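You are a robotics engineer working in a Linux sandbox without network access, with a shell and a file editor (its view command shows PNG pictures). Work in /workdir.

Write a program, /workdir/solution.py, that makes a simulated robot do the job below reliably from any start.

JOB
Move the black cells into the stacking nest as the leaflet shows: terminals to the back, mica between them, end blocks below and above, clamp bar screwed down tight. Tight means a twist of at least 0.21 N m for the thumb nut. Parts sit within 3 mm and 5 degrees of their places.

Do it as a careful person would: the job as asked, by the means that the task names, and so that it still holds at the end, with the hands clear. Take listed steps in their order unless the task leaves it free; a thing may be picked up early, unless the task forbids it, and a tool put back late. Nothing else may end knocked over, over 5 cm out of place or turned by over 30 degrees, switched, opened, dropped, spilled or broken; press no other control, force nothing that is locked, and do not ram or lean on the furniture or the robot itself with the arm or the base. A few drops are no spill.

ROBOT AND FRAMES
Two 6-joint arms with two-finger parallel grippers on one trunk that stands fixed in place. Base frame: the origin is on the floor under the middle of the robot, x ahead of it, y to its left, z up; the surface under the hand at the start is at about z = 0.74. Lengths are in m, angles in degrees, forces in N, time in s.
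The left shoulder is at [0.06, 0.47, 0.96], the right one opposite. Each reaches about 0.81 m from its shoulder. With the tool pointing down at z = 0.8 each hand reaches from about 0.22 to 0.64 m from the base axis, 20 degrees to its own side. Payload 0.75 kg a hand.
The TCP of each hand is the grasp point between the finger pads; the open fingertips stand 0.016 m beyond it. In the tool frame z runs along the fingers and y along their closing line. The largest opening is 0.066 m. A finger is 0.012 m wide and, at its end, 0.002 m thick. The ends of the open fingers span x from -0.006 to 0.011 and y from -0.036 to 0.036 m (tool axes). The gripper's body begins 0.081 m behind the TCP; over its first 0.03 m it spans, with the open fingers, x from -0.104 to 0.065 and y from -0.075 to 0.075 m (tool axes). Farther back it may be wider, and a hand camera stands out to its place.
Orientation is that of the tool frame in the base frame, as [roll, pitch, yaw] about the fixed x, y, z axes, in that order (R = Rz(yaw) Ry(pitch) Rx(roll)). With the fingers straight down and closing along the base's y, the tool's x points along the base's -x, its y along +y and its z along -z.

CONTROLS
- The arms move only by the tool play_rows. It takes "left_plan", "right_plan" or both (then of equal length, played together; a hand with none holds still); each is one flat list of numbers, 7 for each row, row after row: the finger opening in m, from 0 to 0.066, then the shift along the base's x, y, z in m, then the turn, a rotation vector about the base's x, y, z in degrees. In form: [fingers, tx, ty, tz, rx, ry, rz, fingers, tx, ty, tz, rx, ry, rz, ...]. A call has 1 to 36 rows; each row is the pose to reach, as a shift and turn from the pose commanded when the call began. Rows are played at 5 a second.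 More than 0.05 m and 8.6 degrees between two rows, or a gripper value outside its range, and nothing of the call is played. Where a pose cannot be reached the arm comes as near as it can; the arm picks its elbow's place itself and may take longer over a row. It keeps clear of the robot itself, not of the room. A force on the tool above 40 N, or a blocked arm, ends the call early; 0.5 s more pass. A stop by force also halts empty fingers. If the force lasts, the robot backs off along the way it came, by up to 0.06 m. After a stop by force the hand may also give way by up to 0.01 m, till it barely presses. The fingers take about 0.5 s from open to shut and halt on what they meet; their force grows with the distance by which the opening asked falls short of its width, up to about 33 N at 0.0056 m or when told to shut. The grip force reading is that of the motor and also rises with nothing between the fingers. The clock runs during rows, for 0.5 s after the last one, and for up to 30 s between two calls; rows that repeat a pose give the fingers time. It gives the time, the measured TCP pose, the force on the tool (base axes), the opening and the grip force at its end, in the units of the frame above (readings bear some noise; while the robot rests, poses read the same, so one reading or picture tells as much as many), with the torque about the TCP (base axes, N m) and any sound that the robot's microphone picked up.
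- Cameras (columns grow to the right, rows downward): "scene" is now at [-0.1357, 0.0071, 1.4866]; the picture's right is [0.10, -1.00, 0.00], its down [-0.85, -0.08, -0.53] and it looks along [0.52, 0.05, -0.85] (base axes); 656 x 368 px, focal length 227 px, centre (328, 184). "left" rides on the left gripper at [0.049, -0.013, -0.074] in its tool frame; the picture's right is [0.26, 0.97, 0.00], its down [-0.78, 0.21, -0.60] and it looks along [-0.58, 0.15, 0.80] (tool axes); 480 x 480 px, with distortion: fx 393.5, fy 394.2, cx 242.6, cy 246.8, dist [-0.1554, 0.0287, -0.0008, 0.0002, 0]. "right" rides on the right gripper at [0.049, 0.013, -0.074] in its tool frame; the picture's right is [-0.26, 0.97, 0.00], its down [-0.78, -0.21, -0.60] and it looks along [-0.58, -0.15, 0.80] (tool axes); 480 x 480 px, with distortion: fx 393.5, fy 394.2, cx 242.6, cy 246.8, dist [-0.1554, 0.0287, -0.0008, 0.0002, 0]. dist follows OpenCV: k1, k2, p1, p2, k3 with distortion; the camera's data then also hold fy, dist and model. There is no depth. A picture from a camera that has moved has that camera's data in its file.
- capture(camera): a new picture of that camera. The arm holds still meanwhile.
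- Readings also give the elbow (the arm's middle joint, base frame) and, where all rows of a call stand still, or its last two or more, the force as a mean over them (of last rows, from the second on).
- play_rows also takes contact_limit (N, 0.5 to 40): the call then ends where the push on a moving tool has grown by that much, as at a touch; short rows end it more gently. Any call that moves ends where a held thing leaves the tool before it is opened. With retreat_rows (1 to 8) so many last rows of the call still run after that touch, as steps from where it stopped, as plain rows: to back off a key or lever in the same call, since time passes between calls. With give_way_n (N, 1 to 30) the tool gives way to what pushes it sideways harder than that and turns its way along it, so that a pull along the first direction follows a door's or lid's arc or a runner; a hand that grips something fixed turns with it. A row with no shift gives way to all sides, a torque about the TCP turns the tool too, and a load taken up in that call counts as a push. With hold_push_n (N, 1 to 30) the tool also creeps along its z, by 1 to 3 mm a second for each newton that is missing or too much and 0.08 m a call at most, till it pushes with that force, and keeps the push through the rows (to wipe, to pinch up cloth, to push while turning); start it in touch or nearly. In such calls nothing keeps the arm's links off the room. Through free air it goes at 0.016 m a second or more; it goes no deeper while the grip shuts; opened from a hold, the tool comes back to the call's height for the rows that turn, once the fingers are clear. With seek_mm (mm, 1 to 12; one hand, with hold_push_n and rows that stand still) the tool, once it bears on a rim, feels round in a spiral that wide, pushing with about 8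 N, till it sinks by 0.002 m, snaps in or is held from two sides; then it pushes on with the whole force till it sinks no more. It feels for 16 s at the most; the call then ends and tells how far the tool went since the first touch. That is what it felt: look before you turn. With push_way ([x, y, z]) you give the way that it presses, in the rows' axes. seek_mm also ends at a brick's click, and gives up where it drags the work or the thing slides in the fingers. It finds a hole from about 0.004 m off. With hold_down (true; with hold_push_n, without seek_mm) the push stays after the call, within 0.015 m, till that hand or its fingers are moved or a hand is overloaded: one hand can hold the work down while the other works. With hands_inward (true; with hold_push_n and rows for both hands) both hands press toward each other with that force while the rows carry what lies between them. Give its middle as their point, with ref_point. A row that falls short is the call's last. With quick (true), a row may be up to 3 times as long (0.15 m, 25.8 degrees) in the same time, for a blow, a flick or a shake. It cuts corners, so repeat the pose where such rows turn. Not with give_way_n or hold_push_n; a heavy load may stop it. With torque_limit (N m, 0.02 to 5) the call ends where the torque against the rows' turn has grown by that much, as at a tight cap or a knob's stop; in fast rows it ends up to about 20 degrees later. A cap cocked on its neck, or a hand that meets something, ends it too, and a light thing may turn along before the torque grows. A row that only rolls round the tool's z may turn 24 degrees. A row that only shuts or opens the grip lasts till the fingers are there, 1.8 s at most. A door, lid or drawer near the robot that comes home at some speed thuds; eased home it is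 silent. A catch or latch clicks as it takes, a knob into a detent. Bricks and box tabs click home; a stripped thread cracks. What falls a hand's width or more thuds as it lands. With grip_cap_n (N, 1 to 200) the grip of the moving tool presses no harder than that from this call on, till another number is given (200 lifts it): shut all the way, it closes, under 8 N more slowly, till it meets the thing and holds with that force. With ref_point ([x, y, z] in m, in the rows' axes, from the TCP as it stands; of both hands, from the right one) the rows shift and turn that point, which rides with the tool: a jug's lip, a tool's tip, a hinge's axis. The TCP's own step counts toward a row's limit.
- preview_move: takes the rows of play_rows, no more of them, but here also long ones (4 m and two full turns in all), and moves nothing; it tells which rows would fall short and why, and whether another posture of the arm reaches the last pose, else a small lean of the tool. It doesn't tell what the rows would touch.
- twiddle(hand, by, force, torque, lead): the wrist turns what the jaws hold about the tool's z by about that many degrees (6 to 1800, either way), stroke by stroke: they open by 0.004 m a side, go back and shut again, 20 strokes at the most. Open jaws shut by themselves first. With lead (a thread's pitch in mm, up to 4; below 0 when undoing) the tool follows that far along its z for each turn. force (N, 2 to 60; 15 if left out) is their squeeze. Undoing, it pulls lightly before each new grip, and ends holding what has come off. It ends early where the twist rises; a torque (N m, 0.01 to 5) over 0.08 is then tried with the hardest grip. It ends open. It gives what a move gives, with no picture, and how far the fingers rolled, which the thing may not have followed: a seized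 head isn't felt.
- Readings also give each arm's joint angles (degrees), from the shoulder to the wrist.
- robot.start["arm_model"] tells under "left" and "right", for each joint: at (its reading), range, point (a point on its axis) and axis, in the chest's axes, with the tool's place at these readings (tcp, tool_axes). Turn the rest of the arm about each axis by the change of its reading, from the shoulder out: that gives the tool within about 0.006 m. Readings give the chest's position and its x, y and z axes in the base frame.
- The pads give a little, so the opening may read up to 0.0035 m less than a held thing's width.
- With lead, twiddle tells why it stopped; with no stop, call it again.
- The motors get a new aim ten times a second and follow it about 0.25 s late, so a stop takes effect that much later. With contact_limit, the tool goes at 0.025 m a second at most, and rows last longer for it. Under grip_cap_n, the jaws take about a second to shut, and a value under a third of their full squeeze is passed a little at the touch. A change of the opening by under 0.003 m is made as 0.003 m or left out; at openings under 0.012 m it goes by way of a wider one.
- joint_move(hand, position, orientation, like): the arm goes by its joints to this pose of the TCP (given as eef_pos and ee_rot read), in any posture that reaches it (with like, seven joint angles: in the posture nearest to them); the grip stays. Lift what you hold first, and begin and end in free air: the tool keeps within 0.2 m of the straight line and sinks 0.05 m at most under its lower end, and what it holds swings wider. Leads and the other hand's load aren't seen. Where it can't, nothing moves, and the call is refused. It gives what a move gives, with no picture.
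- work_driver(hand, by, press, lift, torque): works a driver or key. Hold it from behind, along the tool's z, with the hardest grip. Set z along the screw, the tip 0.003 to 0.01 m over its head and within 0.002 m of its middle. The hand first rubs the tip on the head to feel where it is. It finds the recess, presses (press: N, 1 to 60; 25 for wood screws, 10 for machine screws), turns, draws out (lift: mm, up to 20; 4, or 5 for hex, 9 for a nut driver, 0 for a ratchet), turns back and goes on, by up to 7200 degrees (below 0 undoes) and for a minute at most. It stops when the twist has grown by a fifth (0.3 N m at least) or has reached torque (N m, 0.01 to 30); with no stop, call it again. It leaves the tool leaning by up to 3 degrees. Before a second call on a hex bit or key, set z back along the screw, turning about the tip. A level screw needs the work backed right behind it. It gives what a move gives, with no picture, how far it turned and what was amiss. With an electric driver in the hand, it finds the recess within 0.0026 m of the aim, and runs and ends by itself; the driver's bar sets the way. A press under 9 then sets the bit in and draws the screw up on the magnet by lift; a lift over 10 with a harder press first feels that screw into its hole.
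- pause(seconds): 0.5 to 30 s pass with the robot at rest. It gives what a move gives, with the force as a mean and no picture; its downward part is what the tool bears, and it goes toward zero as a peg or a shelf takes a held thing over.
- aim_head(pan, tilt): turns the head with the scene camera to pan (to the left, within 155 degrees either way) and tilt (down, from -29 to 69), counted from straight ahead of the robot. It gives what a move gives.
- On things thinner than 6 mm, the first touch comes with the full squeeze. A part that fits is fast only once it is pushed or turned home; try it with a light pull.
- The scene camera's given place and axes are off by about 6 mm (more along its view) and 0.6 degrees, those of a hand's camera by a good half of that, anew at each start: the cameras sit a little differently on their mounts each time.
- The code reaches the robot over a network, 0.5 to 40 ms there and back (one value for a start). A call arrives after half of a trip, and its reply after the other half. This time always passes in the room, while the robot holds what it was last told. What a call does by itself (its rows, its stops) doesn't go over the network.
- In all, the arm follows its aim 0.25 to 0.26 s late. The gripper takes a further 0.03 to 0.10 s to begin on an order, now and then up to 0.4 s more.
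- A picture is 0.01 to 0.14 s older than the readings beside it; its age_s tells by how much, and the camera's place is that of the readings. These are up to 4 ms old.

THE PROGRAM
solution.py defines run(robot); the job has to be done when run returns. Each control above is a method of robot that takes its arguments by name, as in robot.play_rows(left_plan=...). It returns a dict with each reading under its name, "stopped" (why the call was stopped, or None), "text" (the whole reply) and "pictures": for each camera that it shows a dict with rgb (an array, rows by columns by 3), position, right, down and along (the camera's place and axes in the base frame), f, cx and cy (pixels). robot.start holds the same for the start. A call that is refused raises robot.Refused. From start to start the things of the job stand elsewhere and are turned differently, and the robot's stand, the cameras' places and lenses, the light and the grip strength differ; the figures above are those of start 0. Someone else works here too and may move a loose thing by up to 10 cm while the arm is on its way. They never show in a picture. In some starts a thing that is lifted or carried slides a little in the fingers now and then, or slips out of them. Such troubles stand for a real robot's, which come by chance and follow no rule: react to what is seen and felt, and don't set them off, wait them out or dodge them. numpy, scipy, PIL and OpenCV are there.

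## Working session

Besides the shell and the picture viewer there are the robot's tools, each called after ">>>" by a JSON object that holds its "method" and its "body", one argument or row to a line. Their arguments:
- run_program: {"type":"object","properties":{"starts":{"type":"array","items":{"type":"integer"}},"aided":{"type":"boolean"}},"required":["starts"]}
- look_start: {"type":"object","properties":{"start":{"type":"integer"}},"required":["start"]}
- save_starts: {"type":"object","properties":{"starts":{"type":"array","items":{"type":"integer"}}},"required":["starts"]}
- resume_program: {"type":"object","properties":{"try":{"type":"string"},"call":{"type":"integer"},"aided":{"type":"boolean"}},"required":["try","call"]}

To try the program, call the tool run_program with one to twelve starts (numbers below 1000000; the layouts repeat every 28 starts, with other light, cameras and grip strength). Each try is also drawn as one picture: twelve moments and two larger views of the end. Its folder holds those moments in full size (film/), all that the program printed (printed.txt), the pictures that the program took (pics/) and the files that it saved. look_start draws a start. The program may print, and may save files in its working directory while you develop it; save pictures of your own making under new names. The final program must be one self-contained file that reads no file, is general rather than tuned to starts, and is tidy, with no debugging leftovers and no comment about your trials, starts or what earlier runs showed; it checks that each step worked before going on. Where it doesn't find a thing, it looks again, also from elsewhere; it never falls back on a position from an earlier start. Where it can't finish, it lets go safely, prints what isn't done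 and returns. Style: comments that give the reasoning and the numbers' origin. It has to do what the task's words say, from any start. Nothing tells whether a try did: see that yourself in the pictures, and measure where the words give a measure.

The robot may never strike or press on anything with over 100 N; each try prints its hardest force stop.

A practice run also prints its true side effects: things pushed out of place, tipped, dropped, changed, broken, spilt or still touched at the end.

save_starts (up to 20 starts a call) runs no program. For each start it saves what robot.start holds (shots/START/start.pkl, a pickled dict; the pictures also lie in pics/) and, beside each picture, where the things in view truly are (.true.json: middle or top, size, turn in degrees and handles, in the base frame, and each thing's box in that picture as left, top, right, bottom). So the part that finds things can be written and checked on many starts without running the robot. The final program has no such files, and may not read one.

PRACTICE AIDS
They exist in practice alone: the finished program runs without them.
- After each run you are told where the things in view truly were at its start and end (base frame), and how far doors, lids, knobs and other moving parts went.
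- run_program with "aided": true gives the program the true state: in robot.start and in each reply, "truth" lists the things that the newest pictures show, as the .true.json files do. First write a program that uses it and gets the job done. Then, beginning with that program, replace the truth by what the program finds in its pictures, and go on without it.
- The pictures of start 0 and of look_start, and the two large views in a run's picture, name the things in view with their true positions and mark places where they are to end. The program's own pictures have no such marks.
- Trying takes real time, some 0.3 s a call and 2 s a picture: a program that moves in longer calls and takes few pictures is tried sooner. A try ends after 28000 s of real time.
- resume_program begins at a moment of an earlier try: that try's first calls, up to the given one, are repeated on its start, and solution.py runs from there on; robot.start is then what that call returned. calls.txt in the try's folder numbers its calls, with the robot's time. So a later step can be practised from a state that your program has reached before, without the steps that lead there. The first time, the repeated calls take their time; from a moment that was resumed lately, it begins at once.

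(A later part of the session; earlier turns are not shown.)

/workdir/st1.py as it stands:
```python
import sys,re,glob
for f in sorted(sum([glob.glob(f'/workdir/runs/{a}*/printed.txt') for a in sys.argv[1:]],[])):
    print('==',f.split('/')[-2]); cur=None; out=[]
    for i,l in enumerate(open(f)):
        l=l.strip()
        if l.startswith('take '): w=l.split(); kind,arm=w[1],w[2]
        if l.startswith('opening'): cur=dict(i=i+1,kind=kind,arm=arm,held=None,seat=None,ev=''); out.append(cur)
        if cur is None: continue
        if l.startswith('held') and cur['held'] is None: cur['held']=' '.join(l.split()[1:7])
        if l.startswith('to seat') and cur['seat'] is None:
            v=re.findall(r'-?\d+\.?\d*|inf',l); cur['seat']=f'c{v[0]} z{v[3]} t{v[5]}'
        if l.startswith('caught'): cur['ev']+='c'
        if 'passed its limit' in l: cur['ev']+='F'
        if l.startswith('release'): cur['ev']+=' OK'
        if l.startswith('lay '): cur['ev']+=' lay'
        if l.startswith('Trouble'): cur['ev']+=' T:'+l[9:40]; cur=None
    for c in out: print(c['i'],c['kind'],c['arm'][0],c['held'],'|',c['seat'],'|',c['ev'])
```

```bash
cd /workdir && ls && wc -l src/*.py && python3 st1.py 026_start29 026_start45 2>&1 | head -120
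```

```text
__pycache__
an10.py
an11.py
an24.py
an3.py
an4.py
an5.py
an6.py
an7.py
an8.py
an9.py
build.sh
debug.py
dev.py
e1.py
edit.py
ex10.py
ex11.py
ex12.py
ex2.py
ex20.py
ex21.py
ex22.py
ex23.py
ex24.py
ex25.py
ex3.py
ex4.py
ex5.py
ex6.py
ex7.py
ex8.py
ex9.py
ex_base.py
exlib.py
fingfit.py
geo.py
geofit.py
geofit2.py
geofit3.py
gripfit.py
kin.py
lf.py
lg.py
mont.py
pics
pl1.py
pl2.py
pl3.py
pl4.py
runs
shots
solution.py
src
st1.py
start0
stop6.py
sv1.py
sv2.py
sv3.py
sv4.py
t1.py
t2.py
t3.py
t4.py
t5.py
t6.py
t7.py
t8.py
tmp
zz.py
   79 src/a_head.py
  329 src/b_vision.py
   60 src/c_shapes.py
  148 src/d_reach.py
  166 src/e_arm.py
  199 src/f_bench.py
  197 src/g_find.py
  216 src/g_plan.py
  167 src/h_handle.py
   80 src/i_screw.py
  124 src/j_job.py
 1765 total
== 026_start29
85 block r lean3.1 tilt0.3 yaw179.9 x0.1 al-0.5 d-4.2 | cinf z28.0 t0.0 |  lay
101 block r lean38.1 tilt0.1 yaw0.2 x0.1 al-47.2 d-5.3 | cinf z28.0 t0.0 |  lay
117 block r lean38.7 tilt0.3 yaw1.4 x0.2 al-47.4 d-4.4 | c10.4 z86.9 t0.0 |  OK
144 cell l lean40.0 tilt-0.0 yaw-0.7 x1.3 al-53.5 d-3.5 | c8.1 z79.2 t-4.0 |  OK
171 mica r lean38.8 tilt-0.2 yaw-179.6 x-0.1 al47.8 d-2.2 | cinf z49.5 t0.0 |  lay
191 mica r lean39.3 tilt0.1 yaw-179.1 x-0.2 al47.3 d-4.2 | cinf z49.5 t0.0 |  lay
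209 mica r lean39.1 tilt-0.1 yaw-179.8 x-0.1 al48.1 d-4.0 | cinf z49.5 t0.0 |  lay
228 mica r lean39.0 tilt-0.1 yaw-179.8 x-0.1 al46.3 d-2.8 | cinf z49.5 t0.0 |  lay T:the mica didn't get to its seat
319 mica r lean39.1 tilt0.0 yaw0.8 x0.2 al-47.4 d-3.4 | cinf z49.5 t0.0 |  lay
335 mica r lean39.1 tilt0.3 yaw0.2 x0.1 al-46.8 d-4.5 | cinf z49.5 t0.0 |  lay
351 mica r lean39.0 tilt-0.1 yaw0.4 x0.1 al-47.1 d-4.7 | cinf z49.5 t0.0 |  lay
369 mica r lean39.0 tilt0.1 yaw0.6 x0.2 al-47.6 d-4.3 | cinf z49.5 t0.0 |  lay T:the mica didn't get to its seat
462 mica r lean39.4 tilt0.5 yaw1.1 x0.1 al-49.9 d-5.4 | c4.1 z62.9 t12.0 |  OK
485 cell l lean39.5 tilt0.8 yaw-0.9 x1.2 al-48.4 d-4.3 | c6.2 z96.3 t-2.0 |  OK
507 mica r lean21.0 tilt0.2 yaw-179.7 x-0.1 al-19.4 d-5.6 | c3. z90.7 t-12.0 |  OK
535 cell l lean39.8 tilt0.2 yaw-0.2 x1.3 al-48.3 d-3.9 | c4.7 z96.4 t0.0 |  OK
== 026_start45
87 nut r lean46.7 tilt0.1 yaw-0.1 x0.0 al-2.5 d2.2 | None |  lay
107 block r lean36.1 tilt-0.2 yaw-178.6 x-0.7 al43.8 d-2.0 | c6.9 z72.4 t0.0 | c lay
140 block r lean36.0 tilt-0.2 yaw179.5 x-0.1 al48.0 d-2.4 | c3.8 z37.5 t-10.0 |  OK T:stopped while leaving a part: s
289 block r lean35.3 tilt1.9 yaw-0.2 x0.2 al14.4 d-4.0 | cinf z28.0 t0.0 |  lay
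309 block r lean35.9 tilt0.1 yaw-179.5 x-0.1 al47.9 d-1.3 | c3.9 z33.5 t-10.0 | c layFF T:the right arm was stopped on it
453 block r lean35.9 tilt-0.2 yaw179.1 x-0.1 al46.7 d-4.7 | c3.9 z38.9 t-10.0 | c lay
487 block r lean35.8 tilt0.0 yaw179.4 x0.0 al47.5 d-3.4 | c3.8 z37.7 t-10.0 | c lay
520 block r lean35.9 tilt0.5 yaw-179.2 x-0.2 al46.6 d-3.4 | c4.2 z38.0 t-10.0 |  OK
554 block l lean21.2 tilt-3.9 yaw5.7 x-0.8 al-42.2 d-6.3 | cinf z28.0 t0.0 |  lay T:the block didn't get to its sea
```

```bash
cd /workdir && cat src/a_head.py src/b_vision.py src/c_shapes.py
```

```text
"""Stack six cells with mica and end blocks in the stacking nest and clamp them."""
import itertools

import cv2
import numpy as np
from scipy.linalg import block_diag
from scipy.ndimage import maximum_filter
from scipy.optimize import linprog
from scipy.spatial import ConvexHull
from scipy.spatial.transform import Rotation

# ---------------------------------------------------------------------------
# Poses are 4 x 4 matrices. Lengths are in m, angles in degrees.
# ---------------------------------------------------------------------------
MM = 0.001


def pose(p=(0, 0, 0), R=None):
    T = np.eye(4)
    T[:3, 3] = p
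    if R is not None:
        T[:3, :3] = R
    return T


def shift(x=0.0, y=0.0, z=0.0):
    return pose((x, y, z))


def turn(axis, degrees):
    c, s = np.cos(np.radians(degrees)), np.sin(np.radians(degrees))
    i, j = {"x": (1, 2), "y": (2, 0), "z": (0, 1)}[axis]
    T = np.eye(4)
    T[i, i], T[i, j], T[j, i], T[j, j] = c, -s, s, c
    return T


def inv(T):
    return pose(-T[:3, :3].T @ T[:3, 3], T[:3, :3].T)


def apply(T, points):
    return np.asarray(points, float) @ T[:3, :3].T + T[:3, 3]


def nudged(T, step):
    """T shifted by step[:3] and turned about its own origin by step[3:] (rad, outer axes)."""
    return pose(T[:3, 3] + step[:3], cv2.Rodrigues(np.array(step[3:], float))[0] @ T[:3, :3])


def between(A, B):
    """The step for which nudged(A, step) is B."""
    return np.r_[B[:3, 3] - A[:3, 3], Rotation.from_matrix(B[:3, :3] @ A[:3, :3].T).as_rotvec()]


def about(point, T):
    """The motion T, made about a point in place of the origin."""
    return pose(point) @ T @ pose(-np.asarray(point))


def heading(T):
    return np.degrees(np.arctan2(T[1, 0], T[0, 0]))


def upright(T):
    return pose(T[:3, 3]) @ turn("z", heading(T))


def wrap(degrees, period=360.0):
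    return (degrees + period / 2) % period - period / 2


def spread(mm, degrees):
    """Standard deviations of a pose, as a step."""
    return np.r_[np.broadcast_to(mm, 3) * MM, np.radians(np.broadcast_to(degrees, 3))]


def raised(T, height):
    return shift(z=height) @ T


# ---------------------------------------------------------------------------
# Seeing: the known shapes are drawn into a picture and moved until their
# outlines lie on the picture's edges.
# ---------------------------------------------------------------------------
# Colour of each stuff as (log brightness, red against green, green against
# blue), see Picture.colour, and how much its brightness varies with the gloss.
STUFFS = {
    "unknown": ((5.0, 0.0, 0.0), 9.0),
    "green": ((4.94, -0.90, 0.18), 0.20),
    "orange": ((5.04, 0.95, 1.60), 0.30),
    "tan": ((5.25, 0.42, 0.36), 0.20),
    "black": ((3.95, 0.00, 0.00), 0.35),
    "finger": ((3.85, 0.00, 0.05), 0.20),
    "grey": ((4.80, 0.00, -0.06), 0.15),
    "metal": ((5.25, 0.00, -0.05), 0.30),
    "white": ((5.45, 0.00, 0.00), 0.15),
    "red": ((4.85, 2.90, 0.00), 0.25),
}
STUFF = {name: i for i, name in enumerate(STUFFS)}
COLOUR = np.array([c for c, _ in STUFFS.values()])
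COLOUR_SD = np.array([(sd, 0.15 + sd * (sd > 1), 0.15 + sd * (sd > 1)) for _, sd in STUFFS.values()])


class Solid:
    """The convex hull of some points, of one stuff."""

    def __init__(self, points, stuff, outline=True):
        self.points = np.array(points, float)
        self.stuff = STUFF[stuff]
        self.outline = outline          # False: it only hides what is behind it
        hull = ConvexHull(self.points)
        _, first, face = np.unique(np.round(hull.equations, 5) + 0.0, axis=0, return_index=True,
                                   return_inverse=True)
        self.planes = hull.equations[first]
        edges = [(*np.delete(corners, k), face[i], face[j])
                 for i, corners in enumerate(hull.simplices)
                 for k, j in enumerate(hull.neighbors[i]) if i < j and face[i] != face[j]]
        self.edges = np.array(edges)


def box(x, y, z, stuff, outline=True):
    """A box from ranges in mm."""
    return Solid(np.array(list(itertools.product(x, y, z))) * MM, stuff, outline)


def cylinder(x, y, radius, z, stuff, outline=True, sides=24):
    """An upright cylinder, in mm."""
    a = np.arange(sides) * 2 * np.pi / sides
    return Solid([(MM * (x + radius * np.cos(t)), MM * (y + radius * np.sin(t)), MM * h) for t in a for h in z],
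                 stuff, outline)


class Thing:
    """Solids at a pose. With a spread the pose is fitted, else it is taken as known.

    The pose of a thing that rides with the camera is in the tool's frame."""

    def __init__(self, solids, T, sd=None, rides=False):
        self.solids, self.T, self.sd, self.rides = solids, T, sd, rides
        self.expected = T
        self.seen = self.matched = 0    # outline points in view, and those found on an edge
        self.sd_left = sd

    @property
    def share(self):
        """The share of its outline that was found; a few points alone count for little."""
        return self.matched / (self.seen + 5)


class Picture:
    """A camera's picture, freed of its distortion."""

    def __init__(self, data):
        rgb = np.ascontiguousarray(data["rgb"])
        self.f, self.centre = data["f"], np.array([data["cx"], data["cy"]], float)
        self.valid = np.ones(rgb.shape[:2], bool)
        if "dist" in data:
            rim = 24                    # px that the corners move out
            K = np.array([[self.f, 0, data["cx"]], [0, data["fy"], data["cy"]], [0, 0, 1]])
            self.centre += rim
            flat = np.array([[self.f, 0, self.centre[0]], [0, self.f, self.centre[1]], [0, 0, 1]])
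            size = (rgb.shape[1] + 2 * rim, rgb.shape[0] + 2 * rim)
            mx, my = cv2.initUndistortRectifyMap(K, np.array(data["dist"], float), None, flat, size, cv2.CV_32FC1)
            self.valid = (mx > 1) & (my > 1) & (mx < rgb.shape[1] - 2) & (my < rgb.shape[0] - 2)
            rgb = cv2.remap(rgb, mx, my, cv2.INTER_CUBIC, borderMode=cv2.BORDER_REPLICATE)
        self.rgb = rgb.astype(np.float32)
        self.size = np.array(rgb.shape[1::-1])
        R, G, B = cv2.split(cv2.GaussianBlur(self.rgb, (0, 0), 0.7))
        self.colour = cv2.merge([np.log((R + G + B) / 3 + 25), 6 * (R - G) / (R + G + 40), 3 * (G - B) / (G + B + 40)])
        u, _, vt = np.linalg.svd(np.array([data["right"], data["down"], data["along"]], float).T)
        self.T = pose(data["position"], u @ vt)
        # Reaches are given for a hand's camera; the head's shows the bench about four times as coarsely.
        self.scale = 1.0 if "dist" in data else 0.25

    def stuffs(self):
        """The likeliest stuff at each pixel. The bench's green tells the light's strength and cast."""
        green = (self.colour[..., 1] < -0.45) & (abs(self.colour[..., 2] - 0.2) < 0.4) & (self.colour[..., 0] > 4.3)
        light = np.median(self.colour[green], 0) - COLOUR[STUFF["green"]] if green.sum() > 500 else 0
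        plain = np.array([STUFF[name] for name in ("green", "orange", "tan", "black", "grey", "metal", "red")])
        return plain[np.argmin([(((self.colour - light - COLOUR[s]) / COLOUR_SD[s]) ** 2).sum(-1) for s in plain], 0)]

    def pixel(self, X):
        return X[..., :2] / np.maximum(X[..., 2:], 1e-3) * self.f + self.centre

    def ray(self, uv):
        uv = np.asarray(uv, float)
        return np.concatenate([(uv - self.centre) / self.f, np.ones(uv.shape[:-1] + (1,))], -1)

    def inside(self, uv):
        i = np.clip(np.round(uv), 0, self.size - 1).astype(int)
        return ((uv > 1) & (uv < self.size - 2)).all(-1) & self.valid[i[..., 1], i[..., 0]]


def pick(image, uv):
    """The image's values at rows of points."""
    return cv2.remap(image, np.asarray(uv, np.float32), None, cv2.INTER_LINEAR, borderMode=cv2.BORDER_REPLICATE)


class View:
    """Things before a camera.

    tool is the pose that carries the camera, doubt its covariance, mount the camera's pose on it."""

    NEAR = 0.02                         # nothing is drawn nearer to the camera than this

    def __init__(self, picture, things, tool, mount, doubt):
        self.picture, self.things, self.tool, self.mount, self.doubt = picture, things, tool, mount, doubt
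        self.expected = tool

    def relative(self, thing):
        return inv(self.mount) @ (thing.T if thing.rides else inv(self.tool) @ thing.T)

    def cast(self, uv):
        """Depth, stuff and thing (-1 for none) that the rays through these pixels meet first."""
        rays = self.picture.ray(uv)
        depth, stuff, owner = np.full(len(uv), 9.0), np.zeros(len(uv), int), np.full(len(uv), -1)
        for n, thing in enumerate(self.things):
            T = self.relative(thing)
            eye = inv(T)[:3, 3]
            for solid in thing.solids:
                X = apply(T, solid.points)
                if X[:, 2].max() < self.NEAR:
                    continue
                some = np.arange(len(uv))
                if X[:, 2].min() > 0.002:
                    corners = self.picture.pixel(X)
                    lo, hi = corners.min(0), corners.max(0)
                    some = np.flatnonzero((uv[:, 0] > lo[0]) & (uv[:, 0] < hi[0])
                                          & (uv[:, 1] > lo[1]) & (uv[:, 1] < hi[1]))
                    if not len(some):
                        continue
                rate = rays[some] @ (T[:3, :3] @ solid.planes[:, :3].T) + 1e-12
                t = -(solid.planes[:, :3] @ eye + solid.planes[:, 3]) / rate
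                enter, leave = np.where(rate < 0, t, 0).max(1), np.where(rate > 0, t, 9).min(1)
                hit = (enter < leave) & (enter < depth[some])
                depth[some[hit]], stuff[some[hit]], owner[some[hit]] = enter[hit], solid.stuff, n
        return depth, stuff, owner

    def outlines(self, step=5.0, only=None):
        """Points every step px along the visible borders between stuffs that differ clearly."""
        pic, ends, who = self.picture, [], []
        step, clear = max(step * pic.scale, 2), max(2.5 * pic.scale, 1.5)
        for n, thing in enumerate(self.things):
            if only not in (None, thing):
                continue
            T = self.relative(thing)
            eye = inv(T)[:3, 3]
            for k, solid in enumerate(thing.solids):
                if solid.outline:
                    facing = solid.planes[:, :3] @ eye + solid.planes[:, 3] > 0
                    e = np.flatnonzero(facing[solid.edges[:, 2]] | facing[solid.edges[:, 3]])
                    ends.append(apply(T, solid.points)[solid.edges[e, :2]])
                    who.append(np.c_[np.full(len(e), n), np.full(len(e), k), e])
        ends, who = np.concatenate(ends), np.concatenate(who)
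        # Cut each edge to the part that is in view.
        lo, hi = np.zeros(len(ends)), np.ones(len(ends))
        left, right = pic.ray([[0, 0], pic.size])
        for normal, offset in (((0, 0, 1), self.NEAR), ((1, 0, -left[0]), 0), ((-1, 0, right[0]), 0),
                               ((0, 1, -left[1]), 0), ((0, -1, right[1]), 0)):
            a, b = (ends @ np.array(normal, float) - offset).T
            t = a / (a - b + 1e-12)
            lo, hi = np.where(a < 0, np.maximum(lo, np.where(b < 0, 2, t)), lo), np.where(b < 0, np.minimum(hi, t), hi)
        keep = lo < hi
        ends, who, lo, hi = ends[keep], who[keep], lo[keep, None], hi[keep, None]
        A, B = (ends[:, 0] + t * (ends[:, 1] - ends[:, 0]) for t in (lo, hi))
        along = pic.pixel(B) - pic.pixel(A)
        length = np.linalg.norm(along, axis=1) + 1e-9
        count = (length / step + 0.6).astype(int)
        i = np.repeat(np.arange(len(A)), count)
        s = (np.arange(len(i)) - np.repeat(np.cumsum(count) - count, count) + 0.5) / count[i]
        t = (s / B[i, 2] / (s / B[i, 2] + (1 - s) / A[i, 2]))[:, None]
        X, who = A[i] + t * (B[i] - A[i]), who[i]
        uv, normal = pic.pixel(X), (along[:, ::-1] * (1, -1) / length[:, None])[i]
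        # A border counts where this edge makes it and both stuffs reach on for some pixels.
        offsets = np.array([0.15, -0.15, clear, -clear])[:, None, None]
        depth, stuff, owner = (v.reshape(4, -1) for v in self.cast((uv + offsets * normal).reshape(-1, 2)))
        nearest = depth[:2].min(0)
        mean, var = COLOUR[stuff[0]] - COLOUR[stuff[1]], COLOUR_SD[stuff[0]] ** 2 + COLOUR_SD[stuff[1]] ** 2
        contrast = (mean ** 2 / var).sum(1)
        mine = np.where(depth[0] < depth[1], owner[0], owner[1]) == who[:, 0]
        good = ((abs(nearest - X[:, 2]) < 1.2 * MM) & mine & (stuff[0] == stuff[2]) & (stuff[1] == stuff[3])
                & (contrast > 1.5) & pic.inside(uv + 3 * normal) & pic.inside(uv - 3 * normal))
        poses = np.array([inv(self.relative(thing)) for thing in self.things])[who[good, 0]]
        return {"local": np.einsum("nij,nj->ni", poses[:, :3, :3], X[good]) + poses[:, :3, 3],
                "thing": who[good, 0], "edge": who[good, 1:], "uv": uv[good], "normal": normal[good],
                "probe": (mean / var / np.maximum(contrast, 1e-9)[:, None])[good],
                "stuffs": stuff[:2, good].T}

    def find_edges(self, marks, reach):
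        """For each outline point: where across it the expected change of colour is, and how sure that is."""
        pic = self.picture
        s = np.arange(-reach - 3, reach + 3.1)
        line = marks["uv"][:, None] + s[:, None] * marks["normal"][:, None]
        level = np.einsum("nsc,nc->ns", pick(pic.colour, line), marks["probe"])
        jump = (level[:, 5:-1] - level[:, 1:-5] + 2 * (level[:, 4:-2] - level[:, 2:-4])) / 2.4
        peak = np.ones(jump.shape, bool)
        peak[:, 1:] &= jump[:, 1:] >= jump[:, :-1]
        peak[:, :-1] &= jump[:, :-1] >= jump[:, 1:]
        merit = np.minimum(jump, 0.9) * np.exp(-0.5 * (s[3:-3] / (0.9 * reach)) ** 2) * peak * pic.inside(line[:, 3:-3])
        best = merit.argmax(1)
        sure = np.clip((jump[np.arange(len(best)), best] - 0.08) / 0.35, 0, 1) * (merit.max(1) > 0)
        # To a fraction of a pixel: the share of either side's colour on a short line across the edge.
        across = s[3:-3][best][:, None] + np.linspace(-2.5, 2.5, 11)
        rgb = pick(pic.rgb, marks["uv"][:, None] + across[..., None] * marks["normal"][:, None])
        slope = np.einsum("nsc,nc->ns", np.diff(rgb, axis=1), rgb[:, -1] - rgb[:, 0])
        slope = np.maximum(slope - 0.3 * slope.max(1, keepdims=True), 0) + 1e-9
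        found = (slope * (across[:, 1:] - 0.25)).sum(1) / slope.sum(1)
        return marks["uv"] + found[:, None] * marks["normal"], sure

    def residuals(self, marks, target, free):
        """Distances (px) of the outline points from their edges, and their slopes by all free poses."""
        res, J = np.zeros(len(target)), np.zeros((len(target), 6 + 6 * len(free)))
        for n in np.unique(marks["thing"]):
            thing, m = self.things[n], marks["thing"] == n
            camera = self.mount if thing.rides else self.tool @ self.mount
            P = apply(thing.T, marks["local"][m])
            X, normal = apply(inv(camera), P), marks["normal"][m]
            res[m] = ((self.picture.pixel(X) - target[m]) * normal).sum(1)
            g = np.c_[normal, -(normal * X[:, :2]).sum(1) / X[:, 2]] * (self.picture.f / X[:, 2:]) @ camera[:3, :3].T
            if not thing.rides:
                J[m, :6] = -np.c_[g, np.cross(P - self.tool[:3, 3], g)]
            if n in free:
                k = 6 + 6 * free.index(n)
                J[m, k:k + 6] = np.c_[g, np.cross(P - thing.T[:3, 3], g)]
        return res, J

    def fit(self, only=None):
        """Move the tool and the free things, or only one thing, until the outlines lie on the edges."""
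        free = [n for n, thing in enumerate(self.things) if thing.sd is not None and only in (None, thing)]
        H = prior = block_diag(np.linalg.inv(self.doubt), *(np.diag(self.things[n].sd ** -2.0) for n in free))
        first = 6 if only else 0
        for reach in np.maximum(np.round(self.picture.scale * np.array([14, 9, 6, 4, 3])), 2):
            marks = self.outlines(only=only)
            if not len(marks["uv"]):
                break
            target, sure = self.find_edges(marks, reach)
            for scale in (0.6 * reach, 0.35 * reach, 0.25 * reach):
                res, J = self.residuals(marks, target, free)
                # Neighbouring points err together, so each counts as if it were good to 1.5 px only.
                weight = sure / (1 + (res / scale) ** 2) ** 2 / max(1.5, 0.4 * reach) ** 2
                off = np.concatenate([between(self.expected, self.tool)]
                                     + [between(self.things[n].expected, self.things[n].T) for n in free])
                H = J.T @ (weight[:, None] * J) + prior
                step = np.zeros(len(H))
                step[first:] = -np.linalg.solve(H[first:, first:], (J.T @ (weight * res) + prior @ off)[first:])
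                self.tool = nudged(self.tool, step[:6])
                for k, n in enumerate(free):
                    self.things[n].T = nudged(self.things[n].T, step[6 + 6 * k:12 + 6 * k])
            on_edge = (abs(self.residuals(marks, target, free)[0]) < 1.5) & (sure > 0.15)
            for n, thing in enumerate(self.things):
                if only in (None, thing):
                    thing.seen, thing.matched = (marks["thing"] == n).sum(), on_edge[marks["thing"] == n].sum()
        covariance = np.linalg.inv(H)
        self.doubt_left = covariance[:6, :6]
        for k, n in enumerate(free):
            self.things[n].sd_left = np.sqrt(np.diag(covariance))[6 + 6 * k:12 + 6 * k]
        return self

    def merit(self, thing):
        """What speaks for a thing's pose: the outline points on an edge less the others, also of what it hides or bares."""
        marks = self.outlines()
        if not len(marks["uv"]):
            return 0
        target, sure = self.find_edges(marks, max(round(4 * self.picture.scale), 2))
        near = np.where(marks["thing"] == self.things.index(thing), 1.5, max(3 * self.picture.scale, 1.5))
        return np.where((np.linalg.norm(target - marks["uv"], axis=1) < near) & (sure > 0.15), 1, -1).sum()

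    def best_shift(self, marks, reach, rolls, width):
        """The roll (degrees) and shift (px) in the picture that lay the outline points best on their edges."""
        soft = cv2.GaussianBlur(self.picture.colour, (0, 0), 0.5 * width)
        line = np.arange(-int(reach / width), int(reach / width) + 0.1) * width
        shifts = np.stack(np.meshgrid(line, line), -1).reshape(-1, 2)
        middle = marks["uv"].mean(0)
        best = (-np.inf, 0.0, np.zeros(2), middle)
        for roll in rolls:
            uv = (marks["uv"] - middle) @ turn("z", roll)[:2, :2].T + middle
            uv = uv[:, None] + shifts
            side = width * marks["normal"][:, None]
            jump = np.einsum("nsc,nc->ns", pick(soft, uv + side) - pick(soft, uv - side), marks["probe"])
            merit = np.clip(jump, -0.3, 0.7).mean(0) - 0.03 * (shifts ** 2).sum(1) / reach ** 2
            if merit.max() > best[0]:
                best = (merit.max(), roll, shifts[merit.argmax()], middle)
        return best

    def search(self, reach, rolls=(0,), thing=None, width=3.0):
        """A coarse search that brings the tool, or else one thing, near enough for fit."""
        marks = self.outlines(10.0 if thing is None else 5.0, thing)
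        index = [n for n, other in enumerate(self.things) if (other is thing if thing else not other.rides)]
        chosen = np.flatnonzero(np.isin(marks["thing"], index))
        if len(chosen) < 8:
            return 0.0
        marks = {key: value[chosen[::1 + len(chosen) // 400]] for key, value in marks.items()}
        merit, roll, move, middle = self.best_shift(marks, reach * self.picture.scale, rolls, max(width * self.picture.scale, 1.2))
        target = (marks["uv"] - middle) @ turn("z", roll)[:2, :2].T + middle + move
        free, prior = (index, np.diag(thing.sd ** -2.0)) if thing else ([], np.linalg.inv(self.doubt))
        for _ in range(3):
            parts = [self.residuals({**marks, "normal": np.tile(axis, (len(target), 1))}, target, free)
                     for axis in np.eye(2)]
            res, J = np.concatenate([p[0] for p in parts]), np.concatenate([p[1] for p in parts])[:, -6:]
            off = between(thing.expected, thing.T) if thing else between(self.expected, self.tool)
            weight = 1 / len(target)
            step = -np.linalg.solve(weight * J.T @ J + prior, weight * J.T @ res + prior @ off)
            if thing:
                thing.T = nudged(thing.T, step)
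            else:
                self.tool = nudged(self.tool, step)
        return merit


# ---------------------------------------------------------------------------
# Shapes, in mm, as measured in close pictures. The bench frame has its origin
# on the bench under the nest's middle, x to the back and y to the left. A part
# has its origin in its middle, x across it (a cell's terminals at +x), y along.
# ---------------------------------------------------------------------------
BENCH_Z = 0.74
NEST_FLOOR = 22 * MM
GUIDE_Y, GUIDE_TOP = 63.4 * MM, 151 * MM    # where the corner guides begin, and their height
STUD_Y, STUD_TOP = 97 * MM, 171 * MM
RAILS = (-160, -260, -335, -435)
POCKETS = [(x, y) for y in (207, 380) for x in (-97, -7, 83)]
SIZE = {kind: np.array(size) * MM for kind, size in {
    "block": (52, 148, 12), "cell": (52, 148, 14), "mica": (52, 148, 3), "bar": (24, 220, 12),
    "nut": (30, 30, 18)}.items()}
STACK = ["block"] + ["cell", "mica"] * 5 + ["cell", "block"]


def fixture_solids():
    """Nest, feed plate with its pockets, and rails."""
    solids = [box((-69, 69), (-121, 123), (0, 8.6), "grey"), box((-152, 129), (123, 462), (0, 8.6), "grey"),
              box((-55, 55), (-117, 117), (8.6, 22.2), "metal")]
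    for sx, sy in itertools.product((-1, 1), repeat=2):
        # A corner guide: two liners that leave 54 x 150 mm and flare at the top, a post and its gusset.
        side = [(x, y, z) for y in (63.4, 79.5) for x, z in ((27, 22), (32.2, 22), (32.2, 150.7), (30, 150.7), (27, 144))]
        end = [(x, y, z) for x in (16.4, 26.5) for y, z in ((74.7, 22), (79.8, 22), (79.8, 150.7), (77.6, 150.7), (74.7, 144))]
        post = list(itertools.product((32.2, 38.3), (63.5, 79.2), (22, 147.2)))
        gusset = [(x, y, z) for y in (69, 74) for x, z in ((38.3, 22), (53.8, 22), (38.3, 85))]
        solids += [Solid(np.array(points) * (sx, sy, 1) * MM, stuff)
                   for points, stuff in ((side, "black"), (end, "black"), (post, "orange"), (gusset, "orange"))]
    for y in (-96.9, 96.9):
        solids += [cylinder(0, y, 8.5, (22, 144.3), "metal"), cylinder(0, y, 3.7, (144.3, 171), "metal")]
    for (x, y), s in itertools.product(POCKETS, (-1, 1)):
        solids += [box((x - 21.8, x + 21.2), (y + s * 52.8, y + s * 79.5), (8.6, 16), "orange"),
                   box((x - 21.8, x + 21.2), (y + s * 75.9, y + s * 79.5), (16, 20), "orange")]
    return solids + [box((-169.5, 144.5), (y - 4.5, y + 4.5), (0, 10), "metal") for y in RAILS]


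FIXTURE = fixture_solids()
BENCH = [box((-220, 280), (-520, 520), (-30, 0), "green", False)]
SOLIDS = {
    "cell": [box((-26, 26), (-74, 74), (-7, 7), "black"), box((-18.4, 8.3), (-35.3, 35.3), (6, 7.1), "white"),
             box((17, 27), (30, 54), (-7, 7.1), "red"), box((17, 27), (-54, -30), (-7, 7.1), "white"),
             box((-26.2, -25), (-72, 72), (-5.5, 5.5), "grey")],
    "mica": [box((-26, 26), (-74, 74), (-1.5, 1.5), "tan")],
    "block": [box((-26, 26), (-74, 74), (-6, 6), "metal")],
    "bar": [box((-12, 12), (-110, 110), (-6, 6), "orange")]
           + [cylinder(0, y, 4.6, (5, 6.05), "black", sides=12) for y in (-96.9, 96.9)],
    "nut": [cylinder(0, 0, 15, (-4.5, 9), "black"), cylinder(0, 0, 8.5, (-9, -4.5), "black")],
}


def finger_solids(opening):
    """The fingers in the tool's frame. They taper to their ends; farther up they only hide the view."""
    end = [(x, y, 15.7) for x in (-1, 9) for y in (0, 1.5)]
    middle = [(-14.9, 3.6, -25), (-14.9, 19, -25), (17, 5, -25), (17, 19.6, -25)]
    root = [(x, y, -42) for x in (-21.5, 21.5) for y in (5, 26)] + [(x, y, -72) for x in (-19, 19) for y in (7, 26)]
    return [Solid((np.array(points) * MM + (0, opening / 2, 0)) * (1, s, 1), "finger", outline)
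            for s in (-1, 1) for points, outline in ((end + middle, True), (middle + root, False))]
```

```bash
cd /workdir && cat src/d_reach.py src/e_arm.py
```

```text
# ---------------------------------------------------------------------------
# Reach and room. An arm's six angles are: swing of the shoulder, slope of the
# upper arm from the vertical, bend of the elbow, and the wrist's roll, pitch and
# roll. Lengths and ranges are those of robot.start["arm_model"].
# ---------------------------------------------------------------------------
UPPER_ARM, FOREARM, HAND = 0.3059, 0.3, 0.1997
LOWEST = np.array([-150, -60, 11, -172, 15, -172])      # the controller straightens the elbow to 10 degrees only
HIGHEST = np.array([150, 81.2, 150, 172, 123, 172])
SPARE = np.array([5, 1, 4, 5, 5, 5])                    # what a plan leaves of each range for corrections


def turns(axis, degrees):
    """Rotation matrices about one axis for an array of angles."""
    c, s = np.cos(np.radians(np.ravel(degrees))), np.sin(np.radians(np.ravel(degrees)))
    i, j = {"x": (1, 2), "y": (2, 0), "z": (0, 1)}[axis]
    R = np.tile(np.eye(3), (len(c), 1, 1))
    R[:, i, i], R[:, i, j], R[:, j, i], R[:, j, j] = c, -s, s, c
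    return R


def poses(p, R):
    T = np.tile(np.eye(4), (len(R), 1, 1))
    T[:, :3, :3], T[:, :3, 3] = R, p
    return T


def forward(shoulder, q):
    """For rows of angles: poses of the tool, of the link before its roll, and of the forearm at the wrist."""
    q = np.atleast_2d(q)
    swing = turns("z", q[:, 0])
    fore = swing @ turns("y", q[:, 1] + q[:, 2])
    wrist = shoulder + UPPER_ARM * (swing @ turns("y", q[:, 1]))[:, :, 2] + FOREARM * fore[:, :, 2]
    fore = fore @ turns("z", q[:, 3])
    link = fore @ turns("y", q[:, 4])
    tcp = wrist + HAND * link[:, :, 2]
    return poses(tcp, link @ turns("z", q[:, 5])), poses(tcp, link), poses(wrist, fore)


def backward(shoulder, T, straightest=0.0):
    """Rows of angles for tool poses, elbow up. Where the elbow would be straighter than asked, the tool falls short."""
    T = np.reshape(T, (-1, 4, 4))
    w = T[:, :3, 3] - HAND * T[:, :3, 2] - shoulder
    bend = np.arccos(np.clip(((w ** 2).sum(1) - UPPER_ARM ** 2 - FOREARM ** 2) / (2 * UPPER_ARM * FOREARM), -1, 1))
    bend = np.maximum(bend, np.radians(straightest))
    slope = (np.arctan2(np.hypot(w[:, 0], w[:, 1]), w[:, 2])
             - np.arctan2(FOREARM * np.sin(bend), UPPER_ARM + FOREARM * np.cos(bend)))
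    q = np.degrees([np.arctan2(w[:, 1], w[:, 0]), slope, bend])
    M = (turns("z", q[0]) @ turns("y", q[1] + q[2])).transpose(0, 2, 1) @ T[:, :3, :3]
    wrist = [np.arctan2(M[:, 1, 2], M[:, 0, 2]), np.arccos(np.clip(M[:, 2, 2], -1, 1)), np.arctan2(M[:, 2, 1], -M[:, 2, 0])]
    return np.vstack([q, np.degrees(wrist)]).T


class Boxes:
    """Boxes for the check of room: their poses and half sizes."""

    def __init__(self, T=(), half=()):
        self.T, self.half = np.reshape(T, (-1, 4, 4)), np.reshape(half, (-1, 3))

    @classmethod
    def of(cls, *ranges):
        """From ranges of x, y and z in mm."""
        ranges = np.array(ranges, float) * MM
        return cls([pose(r.mean(1)) for r in ranges], abs(ranges[:, :, 1] - ranges[:, :, 0]) / 2)

    def at(self, T):
        return Boxes(T @ self.T, self.half)

    def __add__(self, other):
        return Boxes(np.concatenate([self.T, other.T]), np.concatenate([self.half, other.half]))

    def widened(self, margin):
        return Boxes(self.T, self.half + (margin, margin, 0))

    def top(self, points):
        """The height of the highest box over or under each point."""
        top = np.full(points.shape[:-1], -1.0)
        for T, half in zip(self.T, self.half):
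            local, up = (points - T[:3, 3]) @ T[:3, :3], T[2, :3] + 1e-9
            ends = (np.sign(up) * half - local) / up, (-np.sign(up) * half - local) / up
            leave, enter = ends[0].min(-1), ends[1].max(-1)
            top = np.where(enter < leave, np.maximum(top, points[..., 2] + leave), top)
        return top


def gaps(T, moving, fixed, far=0.03):
    """The least distance, up to far, between boxes carried to each pose T and fixed ones; below 0 they overlap."""
    A = (np.reshape(T, (-1, 1, 4, 4)) @ moving.T)
    least = np.full(len(A), far)
    if not len(fixed.T):
        return least
    span_a = (abs(A[..., :3, :3]) @ moving.half[:, :, None])[..., 0]
    span_b = (abs(fixed.T[:, :3, :3]) @ fixed.half[:, :, None])[..., 0]
    near = np.ones(A.shape[:2] + (len(fixed.T),), bool)
    for k in range(3):
        near &= abs(A[:, :, None, k, 3] - fixed.T[:, k, 3]) < span_a[:, :, None, k] + span_b[:, k] + far
    n, i, j = np.nonzero(near)
    # Two boxes are apart along one of 15 axes: their own, and those across an edge of each.
    back = A[n, i, :3, :3].transpose(0, 2, 1)
    R, t = back @ fixed.T[j, :3, :3], back @ (fixed.T[j, :3, 3:] - A[n, i, :3, 3:])
    theirs = R.transpose(0, 2, 1)
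    across = np.cross(np.eye(3)[:, None], theirs[:, None]).reshape(-1, 9, 3)
    axes = np.concatenate([np.broadcast_to(np.eye(3), R.shape), theirs, across], 1)
    apart = (abs(axes @ t) - abs(axes) @ moving.half[i, :, None] - abs(axes @ R) @ fixed.half[j, :, None])[..., 0]
    length = np.linalg.norm(axes, axis=2)
    np.minimum.at(least, n, np.where(length > 1e-3, apart / (length + 1e-9), -1).max(1, initial=-1))
    return least


def finger_boxes(opening):
    """The fingers in the tool's frame, without their last 6 mm: those are meant to come close to things."""
    half = opening / 2 / MM
    steps = (((-4, 11), (1, 6), (0, 10)), ((-9, 14), (2, 12), (-12, 0)), ((-16, 18), (3, 20), (-27, -12)),
             ((-25, 25), (5, 26), (-50, -27)), ((-19, 19), (5, 26), (-72, -50)))
    return Boxes.of(*((x, (s * (half + y[0]), s * (half + y[1])), z) for x, y, z in steps for s in (-1, 1)))


def body_boxes(side):
    """The rest of the hand in its tool frame, as the other hand's camera measured it."""
    body = Boxes.of(((-19, 19), (-75, 75), (-97, -72)), ((-37, 14), (-15, 15), (-135, -72)),
                    ((19, 50), (-side * 20, -side * 6), (-90, -78)))
    housing = Boxes.of(((-24, 45), (-23, 23), (-13, 13))).at(shift(-85 * MM, 0, -113 * MM) @ turn("y", 25))
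    camera = Boxes.of(((-8, 8), (-side * 26, -side * 3), (-8, 8))).at(shift(54 * MM, 0, -80 * MM) @ turn("y", -36))
    return body + housing + camera


def fixture_boxes():
    """The bench and what stands fixed on it."""
    ranges = [((-600, 600), (-900, 900), (-50, 0)), ((-69, 69), (-121, 123), (0, 9)),
              ((-152, 129), (123, 462), (0, 9)), ((-55, 55), (-117, 117), (0, 22))]
    for sx, sy in itertools.product((-1, 1), repeat=2):
        ranges += [((sx * 27, sx * 38.5), (sy * 63.4, sy * 80), (22, 151)), ((sx * 16.4, sx * 27), (sy * 74.7, sy * 80), (22, 151)),
                   ((sx * 38, sx * 52), (sy * 69, sy * 74), (22, 70))]
    for y in (-97, 97):
        ranges += [((-8, 8), (y - 8.5, y + 8.5), (22, 145)), ((-4, 4), (y - 4, y + 4), (145, 171))]
    ranges += [((-119, 105), (y + s * inner, y + s * 80), (0, top))
               for y in (207, 380) for s in (-1, 1) for inner, top in ((53, 16), (76, 20))]
    ranges += [((-170, 145), (y - 4.5, y + 4.5), (0, 10)) for y in RAILS]
    return Boxes.of(*ranges)


FIXTURE_BOXES = fixture_boxes()
DECK = Boxes.of(((-300, 178), (-600, 600), (0, 838)))   # the robot's own body, as far as preview_move keeps the hands off it
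LINK_BOXES = Boxes.of(((-34, 13), (-15, 15), (-168, -132)), ((-34, 2), (-25, 25), (-168, -132)),
                      ((-20, 13), (-25, 25), (-215, -168)))
FOREARM_BOXES = Boxes.of(((-19, 19), (-24, 24), (-300, 15)))
TIP = np.array([4, 0, 15.7]) * MM       # between the fingers' ends, in the tool's frame


# ---------------------------------------------------------------------------
# An arm: where it truly is, and how to bring it somewhere in spite of friction.
# ---------------------------------------------------------------------------
class Trouble(Exception):
    """A step didn't work out."""


class Arm:
    # The true angles (degrees) and the shoulder's place (m) differ from the readings by a part
    # that lasts through a start and one that changes with posture and load: their spreads.
    LASTING = np.r_[1.0, 1.5, 2.0, 3.0, 3.0, 4.0, 12 * MM, 12 * MM, 8 * MM]
    CHANGING = np.r_[0.15, 0.3, 0.4, 0.7, 0.7, 0.7, np.full(3, 1 * MM)]
    STILL = np.array([0.04, 0.12, 0.2, 0.15, 0.2, 0.15])    # a joint this near to its goal is left alone

    def __init__(self, robot, name):
        self.robot, self.name = robot, name
        self.side = 1 if name == "left" else -1
        self.shoulder = np.array([0.06, 0.47 * self.side, 0.96])
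        self.error = np.zeros(18)
        self.doubt = np.diag(np.r_[self.LASTING, self.CHANGING] ** 2)
        # Friction and weight keep each joint off its aim: in row 0 when it has turned backward,
        # in row 1 when forward. These are learnt: slowly for all postures, quickly for the present one.
        self.usual_lag = np.array([[0.15, 0.45, 0.75, 0.15, 0.15, 0.2], [-0.15, 0.1, 0.0, -0.2, -0.2, -0.1]])
        self.local_lag = np.zeros((2, 6))
        self.note(robot.start)
        self.anchor(np.full(6, -1))
        self.q_looked = self.q
        self.asked = self.opening
        self.told_mount = inv(self.read) @ Picture(robot.start["pictures"][name]).T
        self.mount = self.told_mount
        self.held, self.parked = None, False

    def note(self, reply):
        self.reply = reply
        self.read = pose(reply[self.name + "_eef_pos"],
                         Rotation.from_euler("xyz", reply[self.name + "_ee_rot"], degrees=True).as_matrix())
        self.q = backward(self.shoulder, self.read)[0]
        self.opening = reply[self.name + "_opening"]
        self.borne = reply[self.name + "_contact_force"][2]     # how hard something holds the tool up

    def links(self, q, error=None):
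        error = self.error[:9] + self.error[9:] if error is None else error
        return forward(self.shoulder + error[6:], q + error[:6])

    @property
    def tool(self):
        """The tool's true pose, as well as it is known."""
        return self.links(self.q)[0][0]

    def angles(self, T, straightest=0.0):
        """The readings at which the tool truly is at these poses."""
        error = self.error[:9] + self.error[9:]
        return backward(self.shoulder + error[6:], T, straightest) - error[:6]

    def expect(self):
        """The covariance of the tool's true pose before a new picture, and its slopes by the errors."""
        kept = 0.985 * np.exp(-np.linalg.norm(self.q - self.q_looked) / 100)
        keep = np.r_[np.ones(9), np.full(9, kept)]
        self.error, self.q_looked = self.error * keep, self.q
        self.doubt = self.doubt * np.outer(keep, keep) + np.diag(np.r_[np.zeros(9), (1 - kept ** 2) * self.CHANGING ** 2])
        error, here = self.error[:9] + self.error[9:], self.tool
        slopes = np.array([between(here, self.links(self.q, error + 1e-3 * d)[0][0]) / 1e-3 for d in np.eye(9)]).T
        slopes = np.c_[slopes, slopes]
        return slopes @ self.doubt @ slopes.T, slopes

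    def learn(self, view, slopes):
        """Correct the errors by the tool's pose as a picture gave it (a Kalman step)."""
        gain = self.doubt @ slopes.T @ np.linalg.inv(view.doubt)
        for _ in range(2):
            self.error = self.error + gain @ between(self.tool, view.tool)
        self.doubt = self.doubt - gain @ (view.doubt - view.doubt_left) @ gain.T

    def lengths(self, path, mm, degrees):
        """How many rows of that length the steps between rows of angles take."""
        tools = forward(self.shoulder, path)[0]
        steps = np.array([between(a, b) for a, b in zip(tools, tools[1:])]) / spread(mm, degrees)
        return np.maximum(np.linalg.norm(steps.reshape(-1, 2, 3), axis=2).max(1), abs(np.diff(path, axis=0)).max(1) / degrees)

    def play(self, aims, opening, **options):
        """Play rows of aimed angles, split where they are near the robot's limits. Returns why it stopped, or None."""
        path = np.vstack([self.aim, aims])
        aims = np.vstack([np.linspace(a, b, int(length) + 2)[1:] for a, b, length in zip(path, aims, self.lengths(path, 45, 8))])
        for some in np.array_split(aims, (len(aims) - 1) // 36 + 1):
            start = forward(self.shoulder, self.aim)[0][0]
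            rows = [np.r_[np.clip(opening, 0, 0.066), between(start, T) / spread(1000, 1)] for T in forward(self.shoulder, some)[0]]
            self.note(self.robot.play_rows(**{self.name + "_plan": np.ravel(rows).tolist()}, **options))
            self.aim, self.asked, self.parked = some[-1], opening, False
            if self.reply["stopped"]:
                return self.reply["stopped"]
        return None

    def lag(self, q, way):
        """Each joint's lag at these angles, after turning backward (0), forward (1) or in an unknown way (-1)."""
        tool = forward(self.shoulder, q * (0, 1, 1, 1, 1, 1))[0][0]
        load = np.sin(np.radians(q[1])) + 0.62 * np.sin(np.radians(q[1] + q[2])) + 0.2 * tool[0, 2]
        lags = self.usual_lag + self.local_lag
        lags[:, 1] += np.array([1.25, 0.3]) * load      # the shoulder's friction grows with the arm's leverage
        return np.where(way < 0, lags.mean(0), lags[way, np.arange(6)])

    def follow(self, path, opening=None, pace=1.0, free=True, **options):
        """Go through these rows of angles, easing in and out. free: nothing is expected to hold the tool back."""
        path = np.vstack([self.q, np.clip(path, LOWEST, HIGHEST)])
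        done = np.r_[0, np.cumsum(self.lengths(path, 25 * pace, 7 * pace) + 1e-6)]
        count = int(np.ceil(done[-1] + min(2, done[-1])))
        speed = np.minimum(np.minimum(np.arange(count) + 1, count - np.arange(count)), 3)
        goals = np.array([np.interp(np.cumsum(speed) / speed.sum() * done[-1], done, joint) for joint in path.T]).T
        self.local_lag *= np.exp(-(abs(np.diff(path, axis=0)).sum(0) / 5) ** 2)
        aims, aim, at, way = [], self.aim, self.q, np.full(6, -1)
        for goal in goals:
            moves = (abs(goal - at) > self.STILL) | ((way >= 0) & ((goal > at) == way))
            way = np.where(moves, goal > at, way)
            aim, at = np.where(moves, goal - self.lag(goal, way), aim), np.where(moves, goal, at)
            aims.append(aim)
        aims = np.maximum(aims + aims[-1:], LOWEST - 1)
        stopped = self.play(aims, self.asked if opening is None else opening, **options)
        if not stopped and abs(self.q - goals[-1]).max() > 12:
            stopped = "it fell short"
        LOG.append(dict(arm=self.name, goal=goals[-1], aim=self.aim, q=self.q, way=way, start=path[0], free=free, stopped=stopped, t=self.reply['t'], held=self.held and self.held.kind, force=self.reply[self.name+'_contact_force']))  # DEV
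        if stopped:
            say('STOP', force(self))  # DEV
            self.anchor(way)
        elif free or self.borne < 6:
            moved = np.flatnonzero(way >= 0)
            surprise = np.clip(self.q - self.aim - self.lag(self.q, way), -1, 1)[moved]
            self.usual_lag[way[moved], moved] += 0.2 * surprise * free
            self.local_lag[way[moved], moved] += 0.5 * surprise
        return stopped

    def anchor(self, way):
        """At the start and after a stop the robot's aim isn't known; a move by joints to the very spot sets it.

        High over the bench that move also turns the wrist back, should the robot have flipped it."""
        self.aim = np.clip(self.q - self.lag(self.q, way), LOWEST, HIGHEST)
        T = forward(self.shoulder, self.aim)[0][0]
        like = list(self.reply[self.name + "_joint angles"])
        if T[2, 3] > BENCH_Z + 0.22:
            like = like[:4] + self.aim[3:].tolist()
        try:
            self.note(self.robot.joint_move(hand=self.name, position=T[:3, 3].tolist(), like=like,
                                            orientation=Rotation.from_matrix(T[:3, :3]).as_euler("xyz", degrees=True).tolist()))
        except self.robot.Refused:      # then the aim is about where the arm stopped
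            self.aim = self.q

    def line(self, goal, start=None, straightest=0.0):
        """Rows of angles along the straight way to a true pose."""
        start = self.tool if start is None else start
        step = between(start, goal)
        count = int(np.abs(step / spread(8, 3)).max()) + 1
        return self.angles([nudged(start, step * (i + 1) / count) for i in range(count)], straightest)

    def move(self, goal, **options):
        return self.follow(self.line(goal), **options)

    def settle(self, goal, within, **options):
        """Move, up to three times, until the tool is within these bounds of a true pose. Returns why it stopped, or None."""
        for _ in range(3):
            stopped = (abs(between(self.tool, goal)) > within).any() and self.move(goal, **options)
            if stopped:
                return stopped
        return None

    def fingers(self, opening, rows=2):
        if self.play(np.array([self.aim] * rows), opening):
            self.anchor(np.full(6, -1))
```

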